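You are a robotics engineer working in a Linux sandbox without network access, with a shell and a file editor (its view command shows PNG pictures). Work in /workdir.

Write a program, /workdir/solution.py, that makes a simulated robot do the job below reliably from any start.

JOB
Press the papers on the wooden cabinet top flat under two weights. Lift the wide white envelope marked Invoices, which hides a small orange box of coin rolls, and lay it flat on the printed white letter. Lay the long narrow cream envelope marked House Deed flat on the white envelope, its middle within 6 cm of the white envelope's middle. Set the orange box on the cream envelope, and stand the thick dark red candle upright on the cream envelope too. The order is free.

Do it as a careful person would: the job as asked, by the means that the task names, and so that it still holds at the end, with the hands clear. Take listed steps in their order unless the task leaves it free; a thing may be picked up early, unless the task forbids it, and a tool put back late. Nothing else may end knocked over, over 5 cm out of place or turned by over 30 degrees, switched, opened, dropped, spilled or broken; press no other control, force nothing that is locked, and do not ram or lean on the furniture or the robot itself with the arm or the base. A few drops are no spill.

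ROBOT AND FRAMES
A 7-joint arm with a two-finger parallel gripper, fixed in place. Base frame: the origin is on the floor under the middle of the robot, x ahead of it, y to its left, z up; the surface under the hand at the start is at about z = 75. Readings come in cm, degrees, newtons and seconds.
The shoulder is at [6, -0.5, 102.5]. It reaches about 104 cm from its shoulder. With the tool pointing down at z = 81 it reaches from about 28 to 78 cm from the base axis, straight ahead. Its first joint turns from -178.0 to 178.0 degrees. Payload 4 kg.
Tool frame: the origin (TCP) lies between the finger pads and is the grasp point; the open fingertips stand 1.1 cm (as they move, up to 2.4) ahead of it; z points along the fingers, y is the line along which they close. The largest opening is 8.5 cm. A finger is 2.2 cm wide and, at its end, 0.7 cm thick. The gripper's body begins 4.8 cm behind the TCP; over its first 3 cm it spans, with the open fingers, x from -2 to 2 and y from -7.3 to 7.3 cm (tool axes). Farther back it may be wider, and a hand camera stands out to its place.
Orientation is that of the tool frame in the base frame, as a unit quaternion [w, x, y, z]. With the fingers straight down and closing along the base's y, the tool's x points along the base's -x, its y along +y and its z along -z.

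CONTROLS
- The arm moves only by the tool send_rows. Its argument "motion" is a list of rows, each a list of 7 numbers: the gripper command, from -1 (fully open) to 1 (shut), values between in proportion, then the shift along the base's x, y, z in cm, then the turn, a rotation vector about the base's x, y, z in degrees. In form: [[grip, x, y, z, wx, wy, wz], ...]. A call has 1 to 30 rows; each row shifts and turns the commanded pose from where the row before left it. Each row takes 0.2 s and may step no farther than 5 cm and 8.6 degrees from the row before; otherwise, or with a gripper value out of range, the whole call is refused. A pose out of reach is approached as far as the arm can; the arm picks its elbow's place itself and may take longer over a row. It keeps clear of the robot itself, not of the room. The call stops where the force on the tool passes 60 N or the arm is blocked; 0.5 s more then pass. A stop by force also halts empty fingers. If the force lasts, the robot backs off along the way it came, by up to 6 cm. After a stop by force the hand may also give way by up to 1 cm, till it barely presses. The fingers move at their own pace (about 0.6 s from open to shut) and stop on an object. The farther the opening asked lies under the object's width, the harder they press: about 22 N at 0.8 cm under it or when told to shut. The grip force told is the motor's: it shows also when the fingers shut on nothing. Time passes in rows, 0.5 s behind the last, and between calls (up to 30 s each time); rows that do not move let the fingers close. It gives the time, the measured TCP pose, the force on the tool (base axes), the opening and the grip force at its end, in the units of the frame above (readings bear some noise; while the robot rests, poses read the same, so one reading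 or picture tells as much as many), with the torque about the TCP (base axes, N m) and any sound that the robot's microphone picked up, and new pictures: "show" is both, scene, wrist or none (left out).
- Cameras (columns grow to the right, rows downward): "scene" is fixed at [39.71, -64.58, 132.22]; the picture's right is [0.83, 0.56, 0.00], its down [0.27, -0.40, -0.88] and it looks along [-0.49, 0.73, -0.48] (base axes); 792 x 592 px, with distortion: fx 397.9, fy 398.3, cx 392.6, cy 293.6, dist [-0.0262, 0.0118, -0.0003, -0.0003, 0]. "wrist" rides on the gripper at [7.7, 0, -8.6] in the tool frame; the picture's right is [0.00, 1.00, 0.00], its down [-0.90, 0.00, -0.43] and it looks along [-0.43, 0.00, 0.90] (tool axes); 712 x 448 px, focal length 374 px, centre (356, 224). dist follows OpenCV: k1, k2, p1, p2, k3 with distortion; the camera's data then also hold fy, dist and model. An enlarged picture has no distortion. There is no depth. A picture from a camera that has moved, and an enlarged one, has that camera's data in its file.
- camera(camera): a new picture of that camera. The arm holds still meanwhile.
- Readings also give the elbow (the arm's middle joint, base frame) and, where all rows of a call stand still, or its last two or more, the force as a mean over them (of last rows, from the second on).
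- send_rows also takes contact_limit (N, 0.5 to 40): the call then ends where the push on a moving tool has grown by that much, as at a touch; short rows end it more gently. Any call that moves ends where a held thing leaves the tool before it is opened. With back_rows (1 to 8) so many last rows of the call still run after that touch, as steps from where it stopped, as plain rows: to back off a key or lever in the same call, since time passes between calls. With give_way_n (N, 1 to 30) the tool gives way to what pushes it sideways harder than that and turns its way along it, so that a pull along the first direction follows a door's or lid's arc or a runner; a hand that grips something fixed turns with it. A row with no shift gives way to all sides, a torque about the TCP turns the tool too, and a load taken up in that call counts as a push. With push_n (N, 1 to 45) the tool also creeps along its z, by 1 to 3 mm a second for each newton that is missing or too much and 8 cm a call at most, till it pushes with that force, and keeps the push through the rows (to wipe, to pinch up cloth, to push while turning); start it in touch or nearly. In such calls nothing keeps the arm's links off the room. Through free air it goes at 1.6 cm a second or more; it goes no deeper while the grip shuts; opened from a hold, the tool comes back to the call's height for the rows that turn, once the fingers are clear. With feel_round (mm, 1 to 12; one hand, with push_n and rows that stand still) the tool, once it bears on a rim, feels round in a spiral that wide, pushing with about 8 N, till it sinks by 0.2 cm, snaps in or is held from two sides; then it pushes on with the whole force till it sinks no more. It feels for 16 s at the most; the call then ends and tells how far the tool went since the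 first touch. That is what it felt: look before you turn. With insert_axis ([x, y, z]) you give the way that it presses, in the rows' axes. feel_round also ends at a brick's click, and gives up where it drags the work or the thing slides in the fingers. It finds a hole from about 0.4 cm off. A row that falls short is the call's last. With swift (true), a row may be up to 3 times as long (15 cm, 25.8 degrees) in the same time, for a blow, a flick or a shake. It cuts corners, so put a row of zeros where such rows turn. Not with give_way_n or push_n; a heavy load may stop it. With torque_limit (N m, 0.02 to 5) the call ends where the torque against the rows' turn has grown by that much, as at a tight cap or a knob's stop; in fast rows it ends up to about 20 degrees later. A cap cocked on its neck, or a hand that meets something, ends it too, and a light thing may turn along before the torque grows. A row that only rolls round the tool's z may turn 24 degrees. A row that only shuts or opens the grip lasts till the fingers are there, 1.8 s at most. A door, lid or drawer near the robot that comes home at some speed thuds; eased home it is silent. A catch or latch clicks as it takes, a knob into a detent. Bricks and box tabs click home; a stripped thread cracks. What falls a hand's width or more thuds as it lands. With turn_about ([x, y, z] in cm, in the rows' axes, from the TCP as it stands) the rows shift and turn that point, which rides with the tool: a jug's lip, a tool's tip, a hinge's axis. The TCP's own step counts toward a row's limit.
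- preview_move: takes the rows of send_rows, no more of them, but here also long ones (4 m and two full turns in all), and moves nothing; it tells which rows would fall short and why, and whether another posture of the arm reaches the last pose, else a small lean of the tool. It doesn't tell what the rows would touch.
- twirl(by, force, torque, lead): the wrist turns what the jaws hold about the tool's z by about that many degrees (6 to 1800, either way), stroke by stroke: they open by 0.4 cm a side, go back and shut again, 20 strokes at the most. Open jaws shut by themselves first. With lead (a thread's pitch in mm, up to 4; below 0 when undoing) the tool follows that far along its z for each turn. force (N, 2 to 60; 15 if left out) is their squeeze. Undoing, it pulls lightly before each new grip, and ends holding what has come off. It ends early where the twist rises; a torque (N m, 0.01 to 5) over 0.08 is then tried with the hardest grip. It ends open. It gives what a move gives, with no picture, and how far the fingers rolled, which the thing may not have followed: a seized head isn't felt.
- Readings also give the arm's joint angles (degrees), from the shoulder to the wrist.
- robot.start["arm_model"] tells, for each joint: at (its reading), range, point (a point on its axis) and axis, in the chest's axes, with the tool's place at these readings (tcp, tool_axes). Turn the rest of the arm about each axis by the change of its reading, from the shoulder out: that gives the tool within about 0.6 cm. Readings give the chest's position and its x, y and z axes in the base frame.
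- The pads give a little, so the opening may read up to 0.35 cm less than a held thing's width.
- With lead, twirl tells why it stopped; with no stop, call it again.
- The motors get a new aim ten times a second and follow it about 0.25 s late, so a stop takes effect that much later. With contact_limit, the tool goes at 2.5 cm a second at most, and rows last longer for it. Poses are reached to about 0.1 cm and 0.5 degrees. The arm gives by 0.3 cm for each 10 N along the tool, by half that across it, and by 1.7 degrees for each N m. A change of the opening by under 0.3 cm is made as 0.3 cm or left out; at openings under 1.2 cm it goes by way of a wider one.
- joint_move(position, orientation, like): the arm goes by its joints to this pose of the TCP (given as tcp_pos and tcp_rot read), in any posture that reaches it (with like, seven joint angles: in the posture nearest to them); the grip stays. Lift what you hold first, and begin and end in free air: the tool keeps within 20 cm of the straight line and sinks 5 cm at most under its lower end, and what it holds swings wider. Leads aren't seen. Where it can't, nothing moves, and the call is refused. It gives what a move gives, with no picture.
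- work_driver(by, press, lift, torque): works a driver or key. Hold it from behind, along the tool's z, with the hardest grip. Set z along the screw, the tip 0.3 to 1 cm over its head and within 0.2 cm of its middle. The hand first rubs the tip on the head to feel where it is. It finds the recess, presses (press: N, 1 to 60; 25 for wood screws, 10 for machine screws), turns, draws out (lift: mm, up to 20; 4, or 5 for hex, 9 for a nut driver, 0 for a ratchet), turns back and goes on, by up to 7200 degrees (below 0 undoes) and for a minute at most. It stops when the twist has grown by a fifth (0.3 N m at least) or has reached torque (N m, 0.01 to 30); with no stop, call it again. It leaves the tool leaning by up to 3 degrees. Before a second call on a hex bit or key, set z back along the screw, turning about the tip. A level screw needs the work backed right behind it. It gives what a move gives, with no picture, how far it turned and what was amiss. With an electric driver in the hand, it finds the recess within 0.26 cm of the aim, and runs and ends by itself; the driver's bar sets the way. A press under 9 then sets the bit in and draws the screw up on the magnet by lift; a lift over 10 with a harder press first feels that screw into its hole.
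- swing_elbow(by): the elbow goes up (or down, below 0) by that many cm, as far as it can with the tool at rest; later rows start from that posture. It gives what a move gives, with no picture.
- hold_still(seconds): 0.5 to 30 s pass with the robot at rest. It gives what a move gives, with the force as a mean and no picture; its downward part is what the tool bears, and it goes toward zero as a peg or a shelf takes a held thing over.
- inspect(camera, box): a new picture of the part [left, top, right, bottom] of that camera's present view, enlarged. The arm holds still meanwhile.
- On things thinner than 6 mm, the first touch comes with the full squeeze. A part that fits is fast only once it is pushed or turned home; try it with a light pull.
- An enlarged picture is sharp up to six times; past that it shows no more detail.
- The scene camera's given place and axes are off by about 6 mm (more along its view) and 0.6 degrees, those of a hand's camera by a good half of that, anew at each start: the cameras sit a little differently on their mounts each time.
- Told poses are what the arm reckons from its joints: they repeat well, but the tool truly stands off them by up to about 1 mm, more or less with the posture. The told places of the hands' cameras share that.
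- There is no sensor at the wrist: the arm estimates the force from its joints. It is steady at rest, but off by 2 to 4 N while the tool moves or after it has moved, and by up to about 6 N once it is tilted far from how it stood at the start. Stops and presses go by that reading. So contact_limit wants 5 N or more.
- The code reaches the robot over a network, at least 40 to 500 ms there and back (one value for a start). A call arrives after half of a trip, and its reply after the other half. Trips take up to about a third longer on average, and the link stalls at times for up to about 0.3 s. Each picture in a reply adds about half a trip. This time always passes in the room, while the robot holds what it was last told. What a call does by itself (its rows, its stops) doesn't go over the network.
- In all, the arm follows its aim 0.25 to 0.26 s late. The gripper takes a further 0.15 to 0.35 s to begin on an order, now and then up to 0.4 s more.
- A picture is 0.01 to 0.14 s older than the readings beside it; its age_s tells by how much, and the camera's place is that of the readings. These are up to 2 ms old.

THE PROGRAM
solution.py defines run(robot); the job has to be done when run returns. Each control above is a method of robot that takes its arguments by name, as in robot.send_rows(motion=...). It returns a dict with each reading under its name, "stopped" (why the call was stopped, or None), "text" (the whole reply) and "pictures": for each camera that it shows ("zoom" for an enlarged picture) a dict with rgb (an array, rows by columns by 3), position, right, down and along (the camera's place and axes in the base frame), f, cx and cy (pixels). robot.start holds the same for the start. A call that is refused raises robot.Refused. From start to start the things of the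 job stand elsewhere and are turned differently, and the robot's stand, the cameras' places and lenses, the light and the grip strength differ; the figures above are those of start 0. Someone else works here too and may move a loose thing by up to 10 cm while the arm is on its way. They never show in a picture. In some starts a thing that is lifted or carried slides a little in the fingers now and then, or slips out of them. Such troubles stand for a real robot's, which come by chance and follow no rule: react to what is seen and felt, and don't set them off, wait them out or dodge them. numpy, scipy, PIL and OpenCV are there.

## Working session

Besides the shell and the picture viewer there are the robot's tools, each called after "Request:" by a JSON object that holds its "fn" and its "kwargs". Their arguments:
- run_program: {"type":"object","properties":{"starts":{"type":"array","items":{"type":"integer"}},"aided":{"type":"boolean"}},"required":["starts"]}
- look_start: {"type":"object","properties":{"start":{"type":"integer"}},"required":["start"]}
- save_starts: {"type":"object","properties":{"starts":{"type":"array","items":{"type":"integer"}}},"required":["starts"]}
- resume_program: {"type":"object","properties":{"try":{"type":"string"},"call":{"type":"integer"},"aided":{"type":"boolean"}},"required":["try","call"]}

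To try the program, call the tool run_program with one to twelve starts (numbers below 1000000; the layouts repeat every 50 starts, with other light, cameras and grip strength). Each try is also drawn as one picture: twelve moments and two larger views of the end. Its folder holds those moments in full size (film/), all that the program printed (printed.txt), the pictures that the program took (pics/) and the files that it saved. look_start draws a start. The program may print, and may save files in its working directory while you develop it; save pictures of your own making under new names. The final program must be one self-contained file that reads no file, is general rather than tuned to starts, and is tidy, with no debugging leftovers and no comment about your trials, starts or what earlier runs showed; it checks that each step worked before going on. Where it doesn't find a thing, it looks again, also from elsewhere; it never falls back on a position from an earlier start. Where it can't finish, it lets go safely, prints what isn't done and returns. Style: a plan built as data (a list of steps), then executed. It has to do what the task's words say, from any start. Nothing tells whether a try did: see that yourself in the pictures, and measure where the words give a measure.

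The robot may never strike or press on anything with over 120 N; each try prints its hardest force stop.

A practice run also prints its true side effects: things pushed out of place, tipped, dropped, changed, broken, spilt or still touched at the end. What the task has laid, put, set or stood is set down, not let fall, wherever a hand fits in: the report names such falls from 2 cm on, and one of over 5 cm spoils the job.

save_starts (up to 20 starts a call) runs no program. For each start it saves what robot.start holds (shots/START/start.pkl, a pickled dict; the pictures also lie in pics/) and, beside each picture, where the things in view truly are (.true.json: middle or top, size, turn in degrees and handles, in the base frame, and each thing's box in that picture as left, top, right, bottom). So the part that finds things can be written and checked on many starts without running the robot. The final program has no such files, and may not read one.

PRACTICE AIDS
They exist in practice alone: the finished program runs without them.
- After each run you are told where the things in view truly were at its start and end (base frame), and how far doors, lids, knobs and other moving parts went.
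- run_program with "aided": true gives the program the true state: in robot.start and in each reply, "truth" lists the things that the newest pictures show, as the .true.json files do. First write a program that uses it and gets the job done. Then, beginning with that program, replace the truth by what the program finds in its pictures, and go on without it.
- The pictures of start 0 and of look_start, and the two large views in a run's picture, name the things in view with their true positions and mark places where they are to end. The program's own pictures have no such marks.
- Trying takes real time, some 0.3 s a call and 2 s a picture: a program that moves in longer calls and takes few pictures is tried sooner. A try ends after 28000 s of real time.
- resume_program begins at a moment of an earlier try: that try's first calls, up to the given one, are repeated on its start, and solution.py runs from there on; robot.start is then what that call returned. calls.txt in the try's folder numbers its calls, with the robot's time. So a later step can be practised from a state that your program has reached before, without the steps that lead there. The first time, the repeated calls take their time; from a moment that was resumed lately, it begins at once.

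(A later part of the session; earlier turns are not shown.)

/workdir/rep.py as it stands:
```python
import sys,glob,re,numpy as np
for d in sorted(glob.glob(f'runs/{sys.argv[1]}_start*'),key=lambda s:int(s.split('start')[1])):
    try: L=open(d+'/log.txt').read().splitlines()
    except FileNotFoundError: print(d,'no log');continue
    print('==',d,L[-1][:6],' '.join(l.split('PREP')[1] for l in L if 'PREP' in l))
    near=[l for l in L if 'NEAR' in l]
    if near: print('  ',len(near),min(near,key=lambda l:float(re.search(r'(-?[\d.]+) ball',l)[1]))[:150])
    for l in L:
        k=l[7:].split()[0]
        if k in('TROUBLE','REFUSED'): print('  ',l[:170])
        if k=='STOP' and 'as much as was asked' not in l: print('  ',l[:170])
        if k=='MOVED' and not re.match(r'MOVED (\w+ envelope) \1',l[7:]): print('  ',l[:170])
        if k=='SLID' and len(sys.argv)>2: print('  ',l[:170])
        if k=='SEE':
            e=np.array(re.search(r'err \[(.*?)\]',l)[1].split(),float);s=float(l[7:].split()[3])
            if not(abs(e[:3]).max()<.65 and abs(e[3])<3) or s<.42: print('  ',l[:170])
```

```bash
cd /workdir && python3 rep.py 015; grep -n "SLID\|HOLD\|PRELAY" runs/015_start24/log.txt | head; sed -n '/DO coin/,/DO pillar/p' runs/015_start1/log.txt | grep -v "SINK 4" | cut -c1-160
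```

```text
== runs/015_start0  459.7  skew 0 course 86 route 11  skew 0 course 136 route 10
    284.4 SEE coin 2 0.40 err [ 0.01 -0.13 -0.1  -0.16] at [31.51 27.87 74.9 ] 180
    459.7 SEE coin 2 0.35 err [ 0.   -0.22 -0.25 -0.32] at [38.5   3.38 76.05] 141
== runs/015_start1  553.7  skew 0 course 91 route 8  skew -5 course 121 route 12
   1  307.8 NEAR coin roll box send_rows -19.0 ball 46 [ 78.4  68.6  -8.7   3.    8.6 108.4  11.6]
     13.5 SEE pillar 5 0.56 err [ 0.67 -0.01 -0.59  0.  ] at [30.67 44.19 74.41] 174
    266.6 SEE coin 2 0.37 err [ 28.77 -62.72   0.06 -48.72] at [ 60.27 -44.72  75.06] 131
    274.2 TROUBLE the arm has no room there
    281.4 SEE coin 2 0.37 err [-11.96  49.62  -0.01 -89.7 ] at [19.54 67.62 74.99] 90
    301.1 SEE coin 1 0.37 err [-12.21  53.71   1.17  87.38] at [19.29 71.71 76.17] 87
    307.8 TROUBLE the orange box is no longer where it was
    314.4 SEE coin 2 0.34 err [-13.78  40.27  -0.31  89.05] at [17.72 58.27 74.69] 89
    340.8 SEE coin 1 0.26 err [ -8.24  41.74   1.21 -88.86] at [23.26 59.74 76.21] 91
    347.5 TROUBLE the orange box is no longer where it was
    355.8 SEE coin 2 0.38 err [-13.75  35.58  -0.78 -89.78] at [17.75 53.58 74.22] 90
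    377.7 SEE coin 1 0.28 err [ -7.46  38.24   1.28 -76.38] at [24.04 56.24 76.28] 104
    384.3 TROUBLE the orange box is no longer where it was
    392.3 SEE coin 2 0.39 err [-0.08 -0.44 -0.26  0.01] at [31.42 17.56 74.74] 0
== runs/015_start2  442.6  skew 0 course 91 route 10  skew 10 course 111 route 12
    262.1 SEE coin 2 0.37 err [-0.17  0.5   0.05 -0.44] at [31.33 23.5  75.05] 180
    430.2 SEE coin 4 0.56 err [ 0.63 -0.54 -2.25  0.04] at [36.83 -5.04 74.05] 124
== runs/015_start3  453.4  skew 0 course 86 route 11  skew 10 course 126 route 11
     12.6 SEE letter 5 0.75 err [-0.96  0.55  0.23 -0.31] at [32.54  5.55 75.23] 96
     12.6 SEE pillar 5 0.65 err [-1.07 -0.13  0.34  0.  ] at [31.63 50.47 75.34] 179
     12.6 SEE invoice 5 0.73 err [-0.94  0.36  0.38 -0.08] at [30.56 28.36 80.36] 90
     12.6 SEE deed 5 0.74 err [-0.87 -0.01 -0.07  0.05] at [36.63 72.99 80.53] 90
    260.4 SEE coin 2 0.44 err [ 0.75  1.27  1.45 89.86] at [32.25 29.27 76.45] 90
    281.3 TROUBLE the orange box is no longer where it was
    440.7 SEE coin 4 0.54 err [ 1.3  -0.62 -2.85  1.29] at [39.1   1.58 73.45] 137
== runs/015_start6  381.4  skew 0 course 91 route 7  skew -5 course 126 route 7
    243.7 SEE coin 2 0.39 err [-0.48 -0.22  0.11 -0.45] at [36.02 22.78 75.11] 180
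    333.2 SEE pillar 1 0.65 err [-0.71  0.53  0.51  0.  ] at [32.69 47.73 75.51] 1
    377.4 MOVED pillar candle coin roll box [41.9, -3.6, 78.8] [42.7, -3.9, 78.8] 43.0 44.0 tcp [ 32.23   2.57 116.33]
    381.4 SEE coin 2 0.39 err [-26.22 -20.84  -1.35 -47.64] at [ 16.48 -24.74  74.95] 86
== runs/015_start21  458.7  skew 0 course 91 route 8  skew -10 course 127 route 11
    280.9 SEE coin 2 0.27 err [-0.92 -0.24  1.24  0.06] at [30.58 17.76 76.24] 0
    286.2 SEE coin 3 0.41 err [-0.38 -0.13 -0.12 -0.07] at [31.12 17.87 74.88] 180
    374.6 SEE pillar 1 0.73 err [-0.93  0.51  0.97  0.  ] at [27.27 44.71 75.97] 2
    380.8 TROUBLE the red candle is no longer where it was
    408.6 SEE pillar 1 0.74 err [-0.69  0.35  0.49  0.  ] at [27.51 44.55 75.49] 179
    454.2 MOVED pillar candle coin roll box [36.5, -8.5, 78.8] [37.1, -9.0, 78.8] 43.0 43.0 tcp [ 26.88  -2.4  116.32]
    458.7 SEE coin 2 0.41 err [-25.62 -20.82  -1.39 -47.  ] at [ 11.48 -29.82  74.91] 86
== runs/015_start24  357.3  skew 0 course 91 route 4  skew 10 course 90 route 9
     21.7 SEE letter 5 0.76 err [ 0.2  -0.24  0.76 -0.12] at [48.7  -5.24 75.76] 96
     91.5 MOVED invoice envelope letter [48.5, -5.3, 75.0] [48.7, -8.6, 75.0] None None tcp [ 48.77 -17.84  79.64]
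    357.3 SEE coin 3 0.41 err [ 0.3   0.02 -0.36  0.65] at [ 50.8  -14.48  75.94] 97
== runs/015_start28  592.2  skew 0 course 91 route 9  skew 5 course 111 route 12
    275.4 SEE coin 2 0.40 err [-0.09  0.03 -0.08 -0.36] at [31.41 18.03 74.92] 180
    418.8 SEE coin 3 0.48 err [-24.07 -20.01  -1.32 -29.87] at [ 12.93 -28.81  74.98] 88
    418.8 SEE deed 3 0.32 err [ 22.79 -22.93   0.26  28.85] at [ 57.39 -27.33  75.98] 147
    429.7 SEE deed 4 0.34 err [ 20.96 -20.4    2.88  42.51] at [ 55.56 -24.8   78.61] 161
    437.3 SEE deed 4 0.33 err [ 22.76 -21.3    0.09  42.57] at [ 57.36 -25.7   75.81] 161
    445.7 SEE deed 4 0.32 err [ 22.81 -21.32   0.02  42.57] at [ 57.41 -25.72  75.75] 161
    461.1 SEE deed 4 0.28 err [ 17.99 -11.03   0.22 -39.05] at [ 52.59 -15.43  75.94] 79
    478.4 SEE deed 4 0.34 err [ 23.94 -19.45  -0.8   51.49] at [ 58.54 -23.85  74.92] 169
    486.7 SEE deed 4 0.37 err [ 23.97 -19.43  -0.79  51.07] at [ 58.57 -23.83  74.93] 169
    492.2 SEE deed 4 0.33 err [ 24.22 -19.51  -1.05  51.56] at [ 58.82 -23.91  74.68] 170
    497.4 SEE deed 4 0.34 err [ 20.01 -18.7    2.78  51.42] at [ 54.61 -23.1   78.5 ] 169
    504.6 SEE deed 4 0.28 err [ 23.83 -19.43  -0.71  51.51] at [ 58.43 -23.83  75.02] 170
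    516.5 SEE deed 4 0.27 err [ 23.57 -19.39  -0.45  51.54] at [ 58.17 -23.79  75.27] 170
    523.9 SEE deed 4 0.26 err [ 23.25 -21.51  -0.49  42.65] at [ 57.85 -25.91  75.24] 161
    532.3 SEE deed 4 0.30 err [ 18.15 -10.97  -0.23 -38.72] at [ 52.75 -15.37  75.5 ] 79
    547.7 SEE deed 4 0.28 err [ 17.79 -10.89   0.51 -38.63] at [ 52.39 -15.29  76.24] 79
    565.2 SEE deed 4 0.33 err [ 24.19 -19.48  -1.03  51.27] at [ 58.79 -23.88  74.69] 169
    574.2 SEE deed 4 0.34 err [ 23.32 -19.26   0.25  50.72] at [ 57.92 -23.66  75.97] 169
    580.0 SEE deed 4 0.34 err [ 24.2  -19.5   -1.02  51.56] at [ 58.8  -23.9   74.71] 170
    585.1 SEE deed 4 0.32 err [ 17.69 -18.29   4.77  39.31] at [ 52.29 -22.69  80.5 ] 157
13:  74.1 HOLD invoice envelope [-0.    0.06  9.32] 0.68 31.0
14:  81.7 PRELAY 0.86 [ 0.15 -0.04  0.27 -0.03] joints [ -45.6   75.1    0.5   62.   133.6 -111.5   60.4]
23: 155.9 HOLD deed envelope [ 8.75 -0.1   6.81] 0.59 30.1
24: 166.5 HOLD deed envelope [ 8.79 -0.08  5.22] 0.59 29.6
25: 187.4 PRELAY 0.49 [ 0.54 -0.35 -0.02  0.01] joints [-69.5  66.1  -1.  137.1  76.1 -84.3 111.3]
33: 229.9 HOLD coin roll box [0.2  0.02 0.49] 6.89 30.3
54: 305.2 HOLD pillar candle [-0.04 -0.08  8.33] 6.56 30.4
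 274.2 DO coin roll box
 274.2 TROUBLE the arm has no room there
 281.4 SEE coin 2 0.37 err [-11.96  49.62  -0.01 -89.7 ] at [19.54 67.62 74.99] 90
 290.6 SEE deed 2 0.80 err [-0.17 -0.37 -0.12 -0.42] at [33.43 -5.27 75.58] 128
 290.6 DO coin roll box
 301.1 SEE coin 1 0.37 err [-12.21  53.71   1.17  87.38] at [19.29 71.71 76.17] 87
 307.8 NEAR coin roll box send_rows -19.0 ball 46 [ 78.4  68.6  -8.7   3.    8.6 108.4  11.6]
 307.8 TROUBLE the orange box is no longer where it was
 314.4 SEE coin 2 0.34 err [-13.78  40.27  -0.31  89.05] at [17.72 58.27 74.69] 89
 327.5 SEE deed 2 0.79 err [-0.19 -0.38 -0.13 -0.34] at [33.41 -5.28 75.57] 128
 327.5 DO coin roll box
 340.8 SEE coin 1 0.26 err [ -8.24  41.74   1.21 -88.86] at [23.26 59.74 76.21] 91
 347.5 TROUBLE the orange box is no longer where it was
 355.8 SEE coin 2 0.38 err [-13.75  35.58  -0.78 -89.78] at [17.75 53.58 74.22] 90
 366.7 SEE deed 2 0.79 err [-0.12 -0.39 -0.18 -0.43] at [33.48 -5.29 75.52] 128
 366.7 DO coin roll box
 377.7 SEE coin 1 0.28 err [ -7.46  38.24   1.28 -76.38] at [24.04 56.24 76.28] 104
 384.3 TROUBLE the orange box is no longer where it was
 392.3 SEE coin 2 0.39 err [-0.08 -0.44 -0.26  0.01] at [31.42 17.56 74.74] 0
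 403.6 SEE deed 2 0.80 err [-0.15 -0.34 -0.12 -0.42] at [33.45 -5.24 75.58] 128
 403.6 DO coin roll box
 407.9 SEE coin 1 0.57 err [-0.08 -0.26 -0.28 -0.23] at [31.42 17.74 74.72] 180
 413.4 SINK 0.8 [-0.    0.87] true -0.29
 415.8 HOLD coin roll box [0.01 0.11 0.27] 6.85 45.0
 437.6 STOP coin roll box stopped in row 5: the force on the tool changed by as much as was asked; the commanded pose now lies on the ro [36.46 -9.2  79.12]
 457.3 SEE coin 2 0.54 err [-0.12 -0.29 -0.22 -0.33] at [36.48 -9.59 76.08] 128
 465.8 SEE deed 2 0.73 err [-0.18 -0.35 -0.14 -0.28] at [33.52 -5.25 75.59] 128
 476.7 SEE pillar 2 0.64 err [ 0.07 -0.26 -0.32  0.  ] at [30.07 43.94 74.68] 179
 488.7 SEE deed 2 0.65 err [-0.18 -0.32 -0.28 -0.33] at [33.52 -5.22 75.44] 128
 488.7 DO pillar candle
```

```bash
cd /workdir && cat build.sh && cat src/a_base.py src/b_kin.py
```

```text
cat src/a_base.py src/b_kin.py src/c_vis.py src/d_arm.py src/e_job.py > k2.py
if [ "$1" = dev ]; then cat k2.py devtail.py > solution.py; fi
if [ "$1" = final ]; then cp k2.py solution.py; fi
awk 'length>100{print FILENAME": "FNR" "length}' k2.py; wc -l k2.py
"""Stack two envelopes on the letter and weigh them down with the coin box and the candle.

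Lengths are in cm and angles in degrees, in the robot's base frame unless noted.
"""
from dataclasses import dataclass, replace
from itertools import takewhile

import cv2
import numpy as np
from scipy.spatial.transform import Rotation

TOP = 75.0
UP = np.array([0.0, 0.0, 1.0])


class Trouble(Exception):
    """Something did not go as it should; the step has to start over from a new look."""


# ---------------------------------------------------------------- geometry

def sin(angle):
    return np.sin(np.radians(angle))


def cos(angle):
    return np.cos(np.radians(angle))


def norm(vectors):
    return np.linalg.norm(vectors, axis=-1)


def unit(vectors):
    return vectors / norm(vectors)[..., None]


def wrap(angle, period=360):
    return (angle + period / 2) % period - period / 2


def heading(azimuth):
    return np.array([cos(azimuth), sin(azimuth), 0.0])


def bearing(vector):
    return np.degrees(np.arctan2(vector[1], vector[0]))


def turn(axis, angle):
    """Rotation matrix, or a stack of them, about a unit axis."""
    x, y, z = axis
    k = np.array([[0.0, -z, y], [z, 0.0, -x], [-y, x, 0.0]])
    angle = np.asarray(angle)[..., None, None]
    return np.eye(3) + sin(angle) * k + (1 - cos(angle)) * (k @ k)


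def aim(azimuth, dip):
    """Tool axes with the fingers one above the other, pointing along azimuth and down by dip."""
    return turn(UP, azimuth) @ turn((0, 1, 0), dip) @ np.array([[0, 0, 1], [1, 0, 0], [0, 1, 0]])


def downward(course):
    """Tool axes with the fingers straight down and the camera looking along course."""
    return aim(course + 90, 90)


def lattice(xs, ys, z):
    return np.stack(np.meshgrid(xs, ys, [z], indexing="ij"), -1)[:, :, 0]


# ---------------------------------------------------------------- arm model and path planning

JOINT_POINTS = np.array([[6, 0, 89.64], [6, -0.54, 102.48], [6, -1.175, 123.515],
                         [6, -0.54, 144.555], [6, 0.1, 165.4], [6, 0.115, 175.995],
                         [6, 0.135, 192.74], [6, 0.135, 206.945]])
JOINT_AXES = np.array([[0, 0, 1], [0, 1, 0], [0, 0, -1], [0, 1, 0], [0, 0, -1], [0, 1, 0],
                       [0, 0, -1.0]])
JOINT_LOW = np.array([-175, -126, -175, 22, -175, -117, -175])
JOINT_HIGH = np.array([175, 126, 175, 145, 175, 117, 175])
JOINT_SWEEP = np.array([0.6, 0.6, 0.42, 0.42, 0.24, 0.24, 0.15])
UPPER_ARM, FOREARM, WRIST_TO_TCP = 42.08, 31.44, 30.95
FULL_OPENING = 8.5
CAMERA_PLACE = np.array([7.7, 0.0, -8.6])
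HAND_BALLS = np.array([(0, 0, -25, 4.5), (0, 0, -20, 4.2), (0, 0, -15, 4.2), (0, 0, -10.5, 4.1),
                       (6, 2.5, -16, 2.5), (6, -2.5, -16, 2.5), (8, 0, -10, 2.4),
                       (-4.3, 0, -10.4, 2.4)])
OWN_BLOCKS = [((-10, -12.5, 0), (15.3, 22.5, 74)), ((-10, 13, 149), (0.5, 23, 161))]
OWN_POSTS = [((-7, 18), 3.2, 160)]
OWN_BASE = ((6, 0), 6.5, 108)
SWIVELS = np.arange(-90.0, 91.0, 10.0)
ROOMY = 2.5


def tip_reach(opening):
    """How far the fingertips stand ahead of the TCP."""
    return np.sqrt(5.75 ** 2 - (opening / 2 - 0.57) ** 2) - 3.3


def finger_balls(opening):
    h = opening / 2
    shape = [(4.3 + 0.15 * h, -6.3 - 0.45 * h, 2.0), (1.4 + h, -2.8 - 0.25 * h, 2.0),
             (0.4 + h, 1.2 - 0.25 * h, 1.3)]
    return np.array([(0, side * y, z, radius) for side in (1, -1) for y, z, radius in shape])


def gaze(eye, target, course):
    """Waypoint that puts the camera at eye, with target in the picture above the open fingers."""
    sight = unit(target - eye)
    across = unit(heading(course + 90) - sight * (heading(course + 90) @ sight))
    ahead = turn(across, 14) @ sight
    rot = np.c_[np.cross(across, ahead), across, ahead]
    return eye - rot @ CAMERA_PLACE, rot, FULL_OPENING


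def forward(joints):
    """Joint points (the TCP last), joint axes and tool axes for each row of joint angles."""
    rot = np.broadcast_to(np.eye(3), (len(joints), 3, 3))
    points, axes = [np.broadcast_to(JOINT_POINTS[0], (len(joints), 3))], []
    for i, axis in enumerate(JOINT_AXES):
        axes.append(rot @ axis)
        rot = rot @ turn(axis, joints[:, i])
        points.append(points[-1] + rot @ (JOINT_POINTS[i + 1] - JOINT_POINTS[i]))
    return np.stack(points, 1), np.stack(axes, 1), rot * [-1, -1, 1]


def inverse(pos, rot, swivels, wrist):
    """Joint angles for one tool pose, a row for each elbow swivel, and how far each row misses.

    wrist is +1 or -1, the side to which the wrist bends.
    """
    reach = pos - WRIST_TO_TCP * rot[:, 2] - JOINT_POINTS[1]
    along = unit(reach)
    above = unit(UP - along * along[2])
    k = (UPPER_ARM ** 2 + reach @ reach - FOREARM ** 2) / (2 * UPPER_ARM * norm(reach))
    k = np.clip(k, -1, 1)
    around = np.outer(cos(swivels), above) + np.outer(sin(swivels), np.cross(along, above))
    upper = k * along + np.sqrt(1 - k * k) * around
    joints = np.zeros((len(swivels), 7))
    frame = np.broadcast_to(np.eye(3), (len(swivels), 3, 3))
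    for i, link, bend in ((0, upper, 1), (2, reach - UPPER_ARM * upper, 1), (4, rot[:, 2], wrist)):
        x, y, z = (link[..., None] * frame).sum(1).T
        joints[:, i] = JOINT_AXES[i, 2] * bearing((bend * x, bend * y))
        joints[:, i + 1] = bend * bearing((z, np.hypot(x, y)))
        frame = frame @ turn(JOINT_AXES[i], joints[:, i]) @ turn((0, 1, 0), joints[:, i + 1])
    joints[:, 6] = -bearing((-rot[:, 0] @ frame).T)
    for remaining in (2, 1, 0):
        points, axes, reached = forward(joints)
        miss = np.c_[pos - points[:, 7], 15 * np.cross(reached, rot[None], axis=1).sum(2)]
        if remaining:
            jac = np.concatenate([np.cross(axes, points[:, 7:] - points[:, :7]), 30 * axes], 2)
            step = jac @ np.linalg.solve(jac.mT @ jac + np.eye(6), miss[..., None])
            joints += np.degrees(step[..., 0])
    twisted = abs(wrap(joints[:, 2])) > 90
    joints[twisted] = joints[twisted] * [1, -1, 1, 1, 1, 1, 1] + [180, 0, 180, 0, 0, 0, 0]
    return wrap(joints), norm(miss)


def signed_distance(excess):
    return norm(np.maximum(excess, 0)) + np.minimum(excess.max(-1), 0)


def block_distance(points, low, high):
    return signed_distance(np.maximum(np.array(low) - points, points - np.array(high)))


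def post_distance(points, centre, radius, top):
    return signed_distance(np.stack([norm(points[..., :2] - centre) - radius,
                                     points[..., 2] - top], -1))


@dataclass
class Room:
    """What the arm keeps clear of: blocks (low, high) and upright posts (centre, radius, top)."""
    blocks: list
    posts: list

    def distance(self, points):
        return np.min([block_distance(points, *block) for block in OWN_BLOCKS + self.blocks]
                      + [post_distance(points, *post) for post in OWN_POSTS + self.posts], 0)

    def gaps(self, joints, tool_balls):
        """Gaps to the room, to the robot itself and to the joint stops, a row for each posture."""
        points, axes, rot = forward(joints)
        shoulder, elbow, wrist = points[:, 1], points[:, 3], points[:, 5]
        arm = ([shoulder + t * (elbow - shoulder) for t in (0.3, 0.45, 0.6, 0.75)]
               + [elbow + t * axes[:, 3] for t in (-2.5, 2.5)]
               + [elbow + t * (wrist - elbow) for t in (0.25, 0.45, 0.65, 0.82)]
               + [wrist + t * axes[:, 5] for t in (-2, 2)])
        hand = np.vstack([HAND_BALLS, tool_balls])
        balls = np.concatenate([np.stack(arm, 1), points[:, 7:] + hand[:, :3] @ rot.mT], 1)
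        radii = np.r_[[5.5] * 6, [4.8] * 4, [4.2] * 2, hand[:, 3]]
        to_upper_arm = norm(balls[:, 13:, None] - balls[:, None, :4]).min(2) - radii[0]
        to_base = post_distance(balls[:, 4:], *OWN_BASE)
        return np.hstack([self.distance(balls) - radii, to_base - radii[4:],
                          to_upper_arm - radii[13:], joints - JOINT_LOW, JOINT_HIGH - joints])

    def posture(self, waypoints, wrist):
        """The posture at the first waypoint whose elbow suits them all, and the narrowest gap."""
        postures, gaps = [], np.full(len(SWIVELS), np.inf)
        for pos, rot, opening in waypoints:
            joints, miss = inverse(pos, rot, SWIVELS, wrist)
            unfit = (miss > 0.1) | (joints[:, 6] < -30)
            fingers = np.zeros((0, 4)) if postures else finger_balls(opening)
            gaps = np.minimum(gaps, self.gaps(joints, fingers).min(1) - 100 * unfit)
            postures.append(joints)
        awkward = 0.01 * abs(SWIVELS) + 0.02 * abs(postures[0][:, 2])
        best = (np.minimum(gaps, 4.5) - awkward).argmax()
        return postures[0][best], gaps[best]

    def choose(self, choices, waypoints, wrist):
        """The first choice at whose waypoints the arm has room, else the least cramped one."""
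        return max(choices, key=lambda c: min(self.posture(waypoints(c), wrist)[1], ROOMY))


def sweep(a, b):
    """Roughly how far the arm's parts travel between two postures."""
    return norm((a - b) * JOINT_SWEEP)


def plan_route(start, goal, slack, margin, tries=1500):
    """Postures from start to goal, joined by straight joint moves on which slack keeps margin.

    slack gives a row of gaps for each posture; near the ends a gap may be as small as it is there.
    """
    rng = np.random.default_rng()
    at_start, at_goal = slack(np.array([start, goal]))

    def allowed(postures):
        near_ends = np.minimum(at_start + 0.1 * sweep(postures, start)[:, None],
                               at_goal + 0.1 * sweep(postures, goal)[:, None])
        return (slack(postures) >= np.minimum(margin, near_ends - 0.5)).all(1)

    def line(a, b):
        return np.linspace(a, b, int(sweep(a, b) / 1.5) + 2)

    def grow(tree, wish):
        """Extend the tree towards wish while the way is free; give the branch that ends there."""
        branch = tree[sweep(np.array([b[-1] for b in tree]), wish).argmin()]
        steps = line(branch[-1], wish)[1:]
        steps = list(steps[np.logical_and.accumulate(allowed(steps))])
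        tree += [branch + steps[:n] for n in range(len(steps), 0, -4)]
        return branch + steps

    def connect():
        trees = [[[start]], [[goal]]]
        for i in range(tries):
            spread = (12 + i / 40) / np.maximum(JOINT_SWEEP, 0.3)
            wish = start + (goal - start) * rng.random() + rng.normal(size=7) * spread
            branch = grow(trees[i % 2], wish)
            facing = grow(trees[1 - i % 2], branch[-1])
            if sweep(facing[-1], branch[-1]) < 1e-6:
                return np.array(branch + facing[::-1])[::-1 if i % 2 else 1]
        raise Trouble("the arm finds no free way")

    if allowed(line(start, goal)).all():
        return [goal]
    path = connect()
    for _ in range(500):
        i, j = np.sort(rng.choice(len(path), 2, replace=False))
        straighter = np.where(rng.random(7) < rng.uniform(0.2, 1.3),
                              np.linspace(path[i], path[j], j - i + 1), path[i:j + 1])
        if allowed(straighter).all():
            path[i:j + 1] = straighter
    kept = [0]
    while kept[-1] < len(path) - 1:
        ahead = (j for j in range(len(path) - 1, kept[-1] + 1, -1)
                 if allowed(line(path[kept[-1]], path[j])).all())
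        kept.append(next(ahead, kept[-1] + 1))
    return list(path[kept[1:]])
```

```bash
cd /workdir && cat src/c_vis.py
```

```text
# ---------------------------------------------------------------- the things

@dataclass(frozen=True)
class Kind:
    """A thing's size, its colour and the heights above the cabinet top at which to look for it.

    bevel is the radius of its edges. hue holds the middle and spread of log(red/green) and of
    log(green/blue); darkest is the least mean log brightness. From a score of sure on, it counts
    as recognised.
    """
    name: str
    length: float
    width: float
    height: float
    bevel: float
    hue: tuple
    darkest: float
    rests: tuple
    sure: float
    round: bool = False

    def tone(self, colours):
        """How well log colours suit this thing, from 0 to 1."""
        red, green, blue = np.moveaxis(colours, -1, 0)
        (a, a_spread), (b, b_spread) = self.hue
        off = ((red - green - a) / a_spread) ** 2 + ((green - blue - b) / b_spread) ** 2
        return np.clip(3 * (colours.mean(-1) - self.darkest), 0, 1) / (1 + off ** 2)

    def footprint(self, inset=0.0):
        """Corners of the underside, anticlockwise, in the thing's own axes."""
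        if self.round:
            return np.array([heading(a) for a in range(0, 360, 12)]) * (self.width / 2 - inset)
        signs = np.array([(1, -1, 0), (1, 1, 0), (-1, 1, 0), (-1, -1, 0)])
        return signs * [self.length / 2 - inset, self.width / 2 - inset, 0]


PAPER = ((-0.07, 0.35), (0.03, 0.35))
LETTER = Kind("printed letter", 21.6, 14.0, 0.02, 0.0, PAPER, 3.8, (0.0,), 0.55)
INVOICE = Kind("white envelope", 21.5, 16.5, 0.7, 0.25, PAPER, 3.8, (0.0, 2.5, 5.0), 0.55)
DEED = Kind("cream envelope", 24.0, 10.5, 0.6, 0.25, PAPER, 3.8, (0.5, 3.0, 5.5), 0.5)
BOX = Kind("orange box", 10.0, 7.0, 5.0, 0.05, ((0.5, 0.22), (0.58, 0.28)), 3.2, (0.0, 1.3), 0.33)
CANDLE = Kind("red candle", 6.6, 6.6, 22.5, 0.4, ((0.62, 0.45), (0.18, 0.22)), 2.4, (0.0, 1.3),
              0.36, round=True)


@dataclass(frozen=True, eq=False)
class Place:
    """Where a thing is: the middle of its underside, its axes (x along it) and its score."""
    kind: Kind
    pos: np.ndarray
    rot: np.ndarray
    score: float = 0.0

    @property
    def course(self):
        """Bearing of the long side, towards the robot's left."""
        return bearing(self.rot[:, 0]) % 180

    @property
    def tilt(self):
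        return np.degrees(np.arccos(min(1.0, self.rot[2, 2])))

    @property
    def top(self):
        return self.pos + self.kind.height * self.rot[:, 2]

    def corners(self):
        return self.pos + self.kind.footprint() @ self.rot.T

    def inset(self, point):
        """How far inside the thing's rim a point lies, seen from above."""
        along, across, _ = abs((point - self.pos) @ turn(UP, self.course))
        return min(self.kind.length / 2 - along, self.kind.width / 2 - across)

    def covers(self, other):
        return (self.kind.width > other.kind.width and self.top[2] > other.top[2]
                and self.inset(other.pos) > 2)


# ---------------------------------------------------------------- vision

EDGE_STEP = 0.1
FAINT_EDGE = 0.12


class View:
    """A wrist picture with the camera's place and axes."""

    def __init__(self, picture):
        self.others = []
        self.colours = cv2.GaussianBlur(picture["rgb"] + np.float32(6), (0, 0), 0.6)
        self.eye = np.array(picture["position"], float)
        self.axes = np.array([picture["right"], picture["down"], picture["along"]], float)
        self.focal = picture["f"]
        self.centre = np.array([picture["cx"], picture["cy"]]) - 0.5

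    def remount(self, correction):
        """Shift and turn (in radians) the camera along and about its own axes."""
        self.eye = self.eye + correction[:3] @ self.axes
        self.axes = Rotation.from_rotvec(correction[3:] @ self.axes).apply(self.axes)

    def pixels(self, points):
        local = (points - self.eye) @ self.axes.T
        return self.centre + self.focal * local[..., :2] / np.maximum(local[..., 2:], 0.01)

    def shows(self, points, border=6):
        pixels = self.pixels(points)
        return ((pixels > border) & (pixels < 2 * self.centre - border)).all(-1)

    def allow_for(self, others):
        """Note the other things, which may hide the one sought or lend it their edges."""
        self.others = [(other.top[2], outline(other, self.eye)[2]) for other in others]

    def shows_of(self, place, points):
        """Which of a thing's points are in the picture, unhidden and off other things' edges."""
        shown = self.shows(points)
        for top, normals in self.others:
            outside = ((points - self.eye) @ normals.T).max(1)
            shown &= (outside if top > place.top[2] + 0.3 else abs(outside)) > 0.4
        return shown

    def sample(self, points):
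        pixels = self.pixels(points).reshape(len(points), -1, 2).clip(-9, 9999).astype(np.float32)
        found = cv2.remap(self.colours, pixels, None, cv2.INTER_LINEAR,
                          borderMode=cv2.BORDER_REPLICATE)
        return found.reshape(points.shape)


def outline(place, eye):
    """Points on a thing's silhouette as seen from eye, with its direction and outward normal."""
    kind = place.kind
    low = place.pos + (kind.footprint(kind.bevel) + kind.bevel * UP) @ place.rot.T
    high = low + (kind.height - 2 * kind.bevel) * place.rot[:, 2]
    next_low, next_high = np.roll(low, -1, 0), np.roll(high, -1, 0)
    faces_eye = (np.cross(next_low - low, place.rot[:, 2]) * (eye - low)).sum(1) > 0
    edges = []
    for i, facing in enumerate(faces_eye):
        edges.append((low[i], next_low[i]) if facing else (high[i], next_high[i]))
        if facing != faces_eye[i - 1] and kind.height > 1:
            edges.append((high[i], low[i]) if facing else (low[i], high[i]))
    points, directions = [], []
    for a, b in edges:
        count = int(norm(b - a) / 0.7) + 1
        points.append(a + np.outer(np.arange(count) + 0.5, b - a) / count)
        directions.append(np.tile(unit(b - a), (count, 1)))
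    points, directions = np.vstack(points), np.vstack(directions)
    normals = unit(np.cross(points - eye, directions))
    return points + kind.bevel * normals, directions, normals


def find_edges(place, view, reach):
    """Search across the expected silhouette for the thing's edge.

    Gives the silhouette points in view, their outward normals, the edge's offset along them and
    its strength from 0 to 1.
    """
    points, directions, normals = outline(place, view.eye)
    shown = view.shows_of(place, points)
    points, directions, normals = points[shown], directions[shown], normals[shown]
    if not shown.any():
        return points, normals, np.zeros(0), np.zeros(0)
    count = round(reach / EDGE_STEP)
    across = np.arange(-count - 4, count + 3) * EDGE_STEP
    patch = (points[:, None, None] + across[:, None, None] * normals[:, None, None]
             + np.linspace(-0.4, 0.4, 7)[:, None] * directions[:, None, None])
    profile = view.sample(patch).mean(2)
    contrast = norm(np.log(profile[:, 5:-1] / profile[:, 3:-3]))
    strength = contrast / (contrast + FAINT_EDGE) * place.kind.tone(np.log(profile[:, 1:-5]))
    change = norm((profile[:, 4:] - profile[:, 2:-2]) / profile.mean(1, keepdims=True))
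    before, here, after = change[:, :-2], change[:, 1:-1], change[:, 2:]
    strength *= (here >= before) & (here >= after)
    offsets = across[4:-2] + EDGE_STEP / 2 * (after - before) / np.maximum(
        2 * here - before - after, 1e-6)
    best = np.arange(len(points)), (strength / (1 + (across[4:-2] / reach) ** 2)).argmax(1)
    return points, normals, offsets[best].clip(-reach, reach), strength[best]


def fit(places, views, freedom=(3, 3, 1, 0.01, 0.01, 20), reach=1.2, mount=None):
    """Move places until their silhouettes lie on the edges in all views, and score them.

    freedom says how far each may be off: x, y, z, and the turns about these. With mount, the
    like for the camera, the views are corrected too. Gives the places and that correction.
    """
    spread = np.tile(np.r_[freedom[:3], np.radians(freedom[3:])], (len(places) + 1, 1))
    spread[-1] = np.r_[mount[:3], np.radians(mount[3:])] if mount else 1e-6
    if mount:
        spread[[place.pos[2] == TOP for place in places] + [False], 2] = 0.02
    moved = np.zeros(spread.shape)
    for search in np.geomspace(reach, 0.3, 6):
        slopes, misses, weights = [], [], []
        for i, place in enumerate(places):
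            for view in views:
                points, normals, offsets, strength = find_edges(place, view, search)
                slope = np.zeros((len(points), *spread.shape))
                slope[:, i] = np.c_[normals, np.cross(points - place.pos, normals)]
                slope[:, -1] = -np.c_[normals @ view.axes.T,
                                      np.cross(points - view.eye, normals) @ view.axes.T]
                slopes.append(slope.reshape(len(points), spread.size))
                misses.append(offsets)
                weights.append(strength ** 2)
        slopes, misses, weights = map(np.concatenate, (slopes, misses, weights))
        step = np.zeros(spread.size)
        for scale in search * np.array([1, 0.5, 0.25, 0.25]):
            trust = weights / (1 + ((misses - slopes @ step) / scale) ** 2) ** 2 / 0.2 ** 2
            step = np.linalg.solve((slopes.T * trust) @ slopes + np.diag(spread.ravel() ** -2),
                                   slopes.T @ (trust * misses) - (moved / spread ** 2).ravel())
        step = step.reshape(spread.shape)
        moved += step
        places = [Place(place.kind, place.pos + s[:3],
                        Rotation.from_rotvec(s[3:]).as_matrix() @ place.rot)
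                  for place, s in zip(places, step)]
        for view in views if mount else ():
            view.remount(step[-1])
    return [replace(place, score=agreement(place, views)) for place in places], moved[-1]


def agreement(place, views):
    """Share of the silhouette that lies on a fitting edge; a mere glimpse counts for little."""
    hits, shown, whole = 0.0, 0, 0
    for view in views:
        _, _, offsets, strength = find_edges(place, view, 0.3)
        hits += (strength / (1 + (offsets / 0.2) ** 4)).sum()
        shown += len(offsets)
        whole = max(whole, len(outline(place, view.eye)[0]))
    return hits / max(shown, 0.7 * whole)


def guesses(kind, view, count=5, cell=0.3):
    """Likely places of a thing, from the rim of its top face in a bird's-eye copy of a view."""
    level = TOP + np.mean(kind.rests) + kind.height
    xs, ys = np.arange(8, 80, cell), view.eye[1] + np.arange(-50, 50, cell)
    grid = lattice(xs, ys, level)
    plan = cv2.GaussianBlur(np.log(view.sample(grid)), (0, 0), 0.7)
    tone = (kind.tone(plan) * view.shows(grid)).astype(np.float32)
    slope_x, slope_y = np.gradient(plan, axis=(0, 1))
    pad = int(kind.length / cell)
    rims = []
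    for angle in range(0, 360, 15):
        x, y, _ = heading(angle)
        change = np.maximum(2 * norm(x * slope_x + y * slope_y) - norm(x * slope_y - y * slope_x), 0)
        inside = np.roll(tone, (round(2 * x), round(2 * y)), (0, 1))
        rim = (inside * change / (change + FAINT_EDGE)).astype(np.float32)
        rims.append(np.pad(cv2.dilate(rim, np.ones((2, 2))), pad))
    points, _, normals = outline(Place(kind, -kind.height * UP, np.eye(3)), 1000 * UP)
    points, normals = (part[::len(points) // 25] for part in (points, normals))
    poses = [(rest, course) for rest in kind.rests for course in range(0, 1 if kind.round else 180, 4)]
    scale = {rest: (view.eye[2] - level) / (view.eye[2] - TOP - rest - kind.height)
             for rest in kind.rests}
    best, best_pose = np.zeros(tone.shape, np.float32), np.zeros(tone.shape, int)
    for index, (rest, course) in enumerate(poses):
        cells = np.rint(points @ turn(UP, course).T * scale[rest] / cell).astype(int) + pad
        facings = np.rint((bearing(normals.T) + course) / 15).astype(int) % len(rims)
        total = sum(rims[k][i:i + len(xs), j:j + len(ys)] for (i, j, _), k in zip(cells, facings))
        best_pose[total > best] = index
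        best = np.maximum(best, total)
    found = []
    for _ in range(count):
        i, j = np.unravel_index(best.argmax(), best.shape)
        best[max(i - 4, 0):i + 5, max(j - 4, 0):j + 5] = 0
        rest, course = poses[best_pose[i, j]]
        top = view.eye + (grid[i, j] - view.eye) / scale[rest]
        found.append(Place(kind, top - kind.height * UP, turn(UP, course)))
    return found


def locate(kind, views, known):
    """The place that suits a thing best in these views, given where things were last known."""
    for view in views:
        view.allow_for([place for place in known.values() if place.kind is not kind])
    rivals = [fit([guess], views)[0][0] for view in views for guess in guesses(kind, view)]
    best = max(rivals, key=lambda place: place.score)
    if kind in known:
        (near,), _ = fit([known[kind]], views, freedom=(3, 3, 0.4, 0.01, 0.01, 20))
        if near.score > max(best.score - 0.04, kind.sure):
            return near
    return best


def front_edge(views, inside):
    """The x at which the cabinet top ends, going from a point on it towards the robot."""
    xs = inside[0] - np.arange(0, 25, 0.1)
    grid = lattice(xs, inside[1] + np.arange(-15, 75), TOP - 0.3)
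    colours = np.hstack([np.log(view.sample(grid)) for view in views])
    shown = np.hstack([view.shows(grid) for view in views])
    for x, jumps, valid in zip(xs[2:], norm(colours[4:] - colours[:-4]), shown[2:]):
        if valid.sum() > 30 and np.percentile(jumps[valid], 40) > 0.3:
            return x
    raise Trouble("the cabinet's front edge is not to be seen")


def grain(view, patch):
    """The fine pattern of light on a lattice of points, as a unit vector."""
    light = np.log(view.sample(patch).mean(-1))
    return unit((cv2.GaussianBlur(light, (0, 0), 1.5) - cv2.GaussianBlur(light, (0, 0), 6)).ravel())


def sinkage(pattern, view, patch, most):
    """How far below a patch its pattern is found again, and how alike it is there, up to 1."""
    depths = np.arange(-0.5, most, 0.1)
    likeness = np.array([pattern @ grain(view, patch - depth * UP) for depth in depths])
    return depths[likeness.argmax()], likeness.max()
```

```bash
cd /workdir && cat src/d_arm.py
```

```text
# ---------------------------------------------------------------- the arm

class Arm:
    """The robot's controls in terms of poses and openings."""

    def __init__(self, robot):
        self.robot = robot
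        self.state = robot.start
        self.asked_opening = FULL_OPENING

    def call(self, control, **arguments):
        try:
            reply = getattr(self.robot, control)(**arguments)
        except self.robot.Refused as refusal:
            raise Trouble(str(refusal)) from refusal
        self.state = {**self.state, **reply}
        return reply

    @property
    def pos(self):
        return np.array(self.state["tcp_pos"])

    @property
    def rot(self):
        return Rotation.from_quat(np.roll(self.state["tcp_rot"], -1)).as_matrix()

    @property
    def joints(self):
        return np.array(self.state["joint angles"], float)

    @property
    def opening(self):
        return self.state["opening"]

    @property
    def holds(self):
        return self.asked_opening == 0 and self.opening > 0.2

    def follow(self, waypoints, step=2.0, turn_step=5.0, rest=1, touch=None):
        """Go straight through (position, axes, opening) waypoints; tell whether it got there."""
        rows, pos, rot, opening = [], self.pos, self.rot, self.asked_opening
        for next_pos, next_rot, next_opening in waypoints:
            twist = Rotation.from_matrix(next_rot @ rot.T).as_rotvec(degrees=True)
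            count = int(max(norm(next_pos - pos) / step, norm(twist) / turn_step)) + 1
            for width in np.linspace(opening, next_opening, count + 1)[1:]:
                grip = 1 - 2 * width / FULL_OPENING
                rows.append([grip, *(next_pos - pos) / count, *twist / count])
            pos, rot, opening = next_pos, next_rot, next_opening
        rows += [[rows[-1][0], 0, 0, 0, 0, 0, 0]] * rest
        self.asked_opening = opening
        options = {"contact_limit": touch} if touch else {}
        for first in range(0, len(rows), 30):
            motion = np.array(rows[first:first + 30], float).tolist()
            if self.call("send_rows", motion=motion, show="none", **options)["stopped"]:
                return False
        return bool(norm(self.pos - pos) < 1.5)

    def move(self, waypoints, **options):
        if not self.follow(waypoints, **options):
            raise Trouble(self.state["stopped"] or "the arm fell short")

    def set_opening(self, opening):
        self.move([(self.pos, self.rot, opening)], rest=3)

    def swing(self, posture, splits=2):
        """Go to a posture on a straight line in joint space, in shorter legs if one is refused."""
        count = int(abs((posture - self.joints) * JOINT_SWEEP).max() / 25) + 1
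        for between in np.linspace(self.joints, posture, count + 1)[1:]:
            points, _, rot = forward(between[None])
            quaternion = np.roll(Rotation.from_matrix(rot[0]).as_quat(), 1)
            try:
                self.call("joint_move", position=points[0, 7].tolist(),
                          orientation=quaternion.tolist(), like=between.tolist())
            except Trouble:
                if not splits:
                    raise
                self.swing((self.joints + between) / 2, splits - 1)
                self.swing(between, splits - 1)
            if self.state["stopped"]:
                raise Trouble(self.state["stopped"])
```

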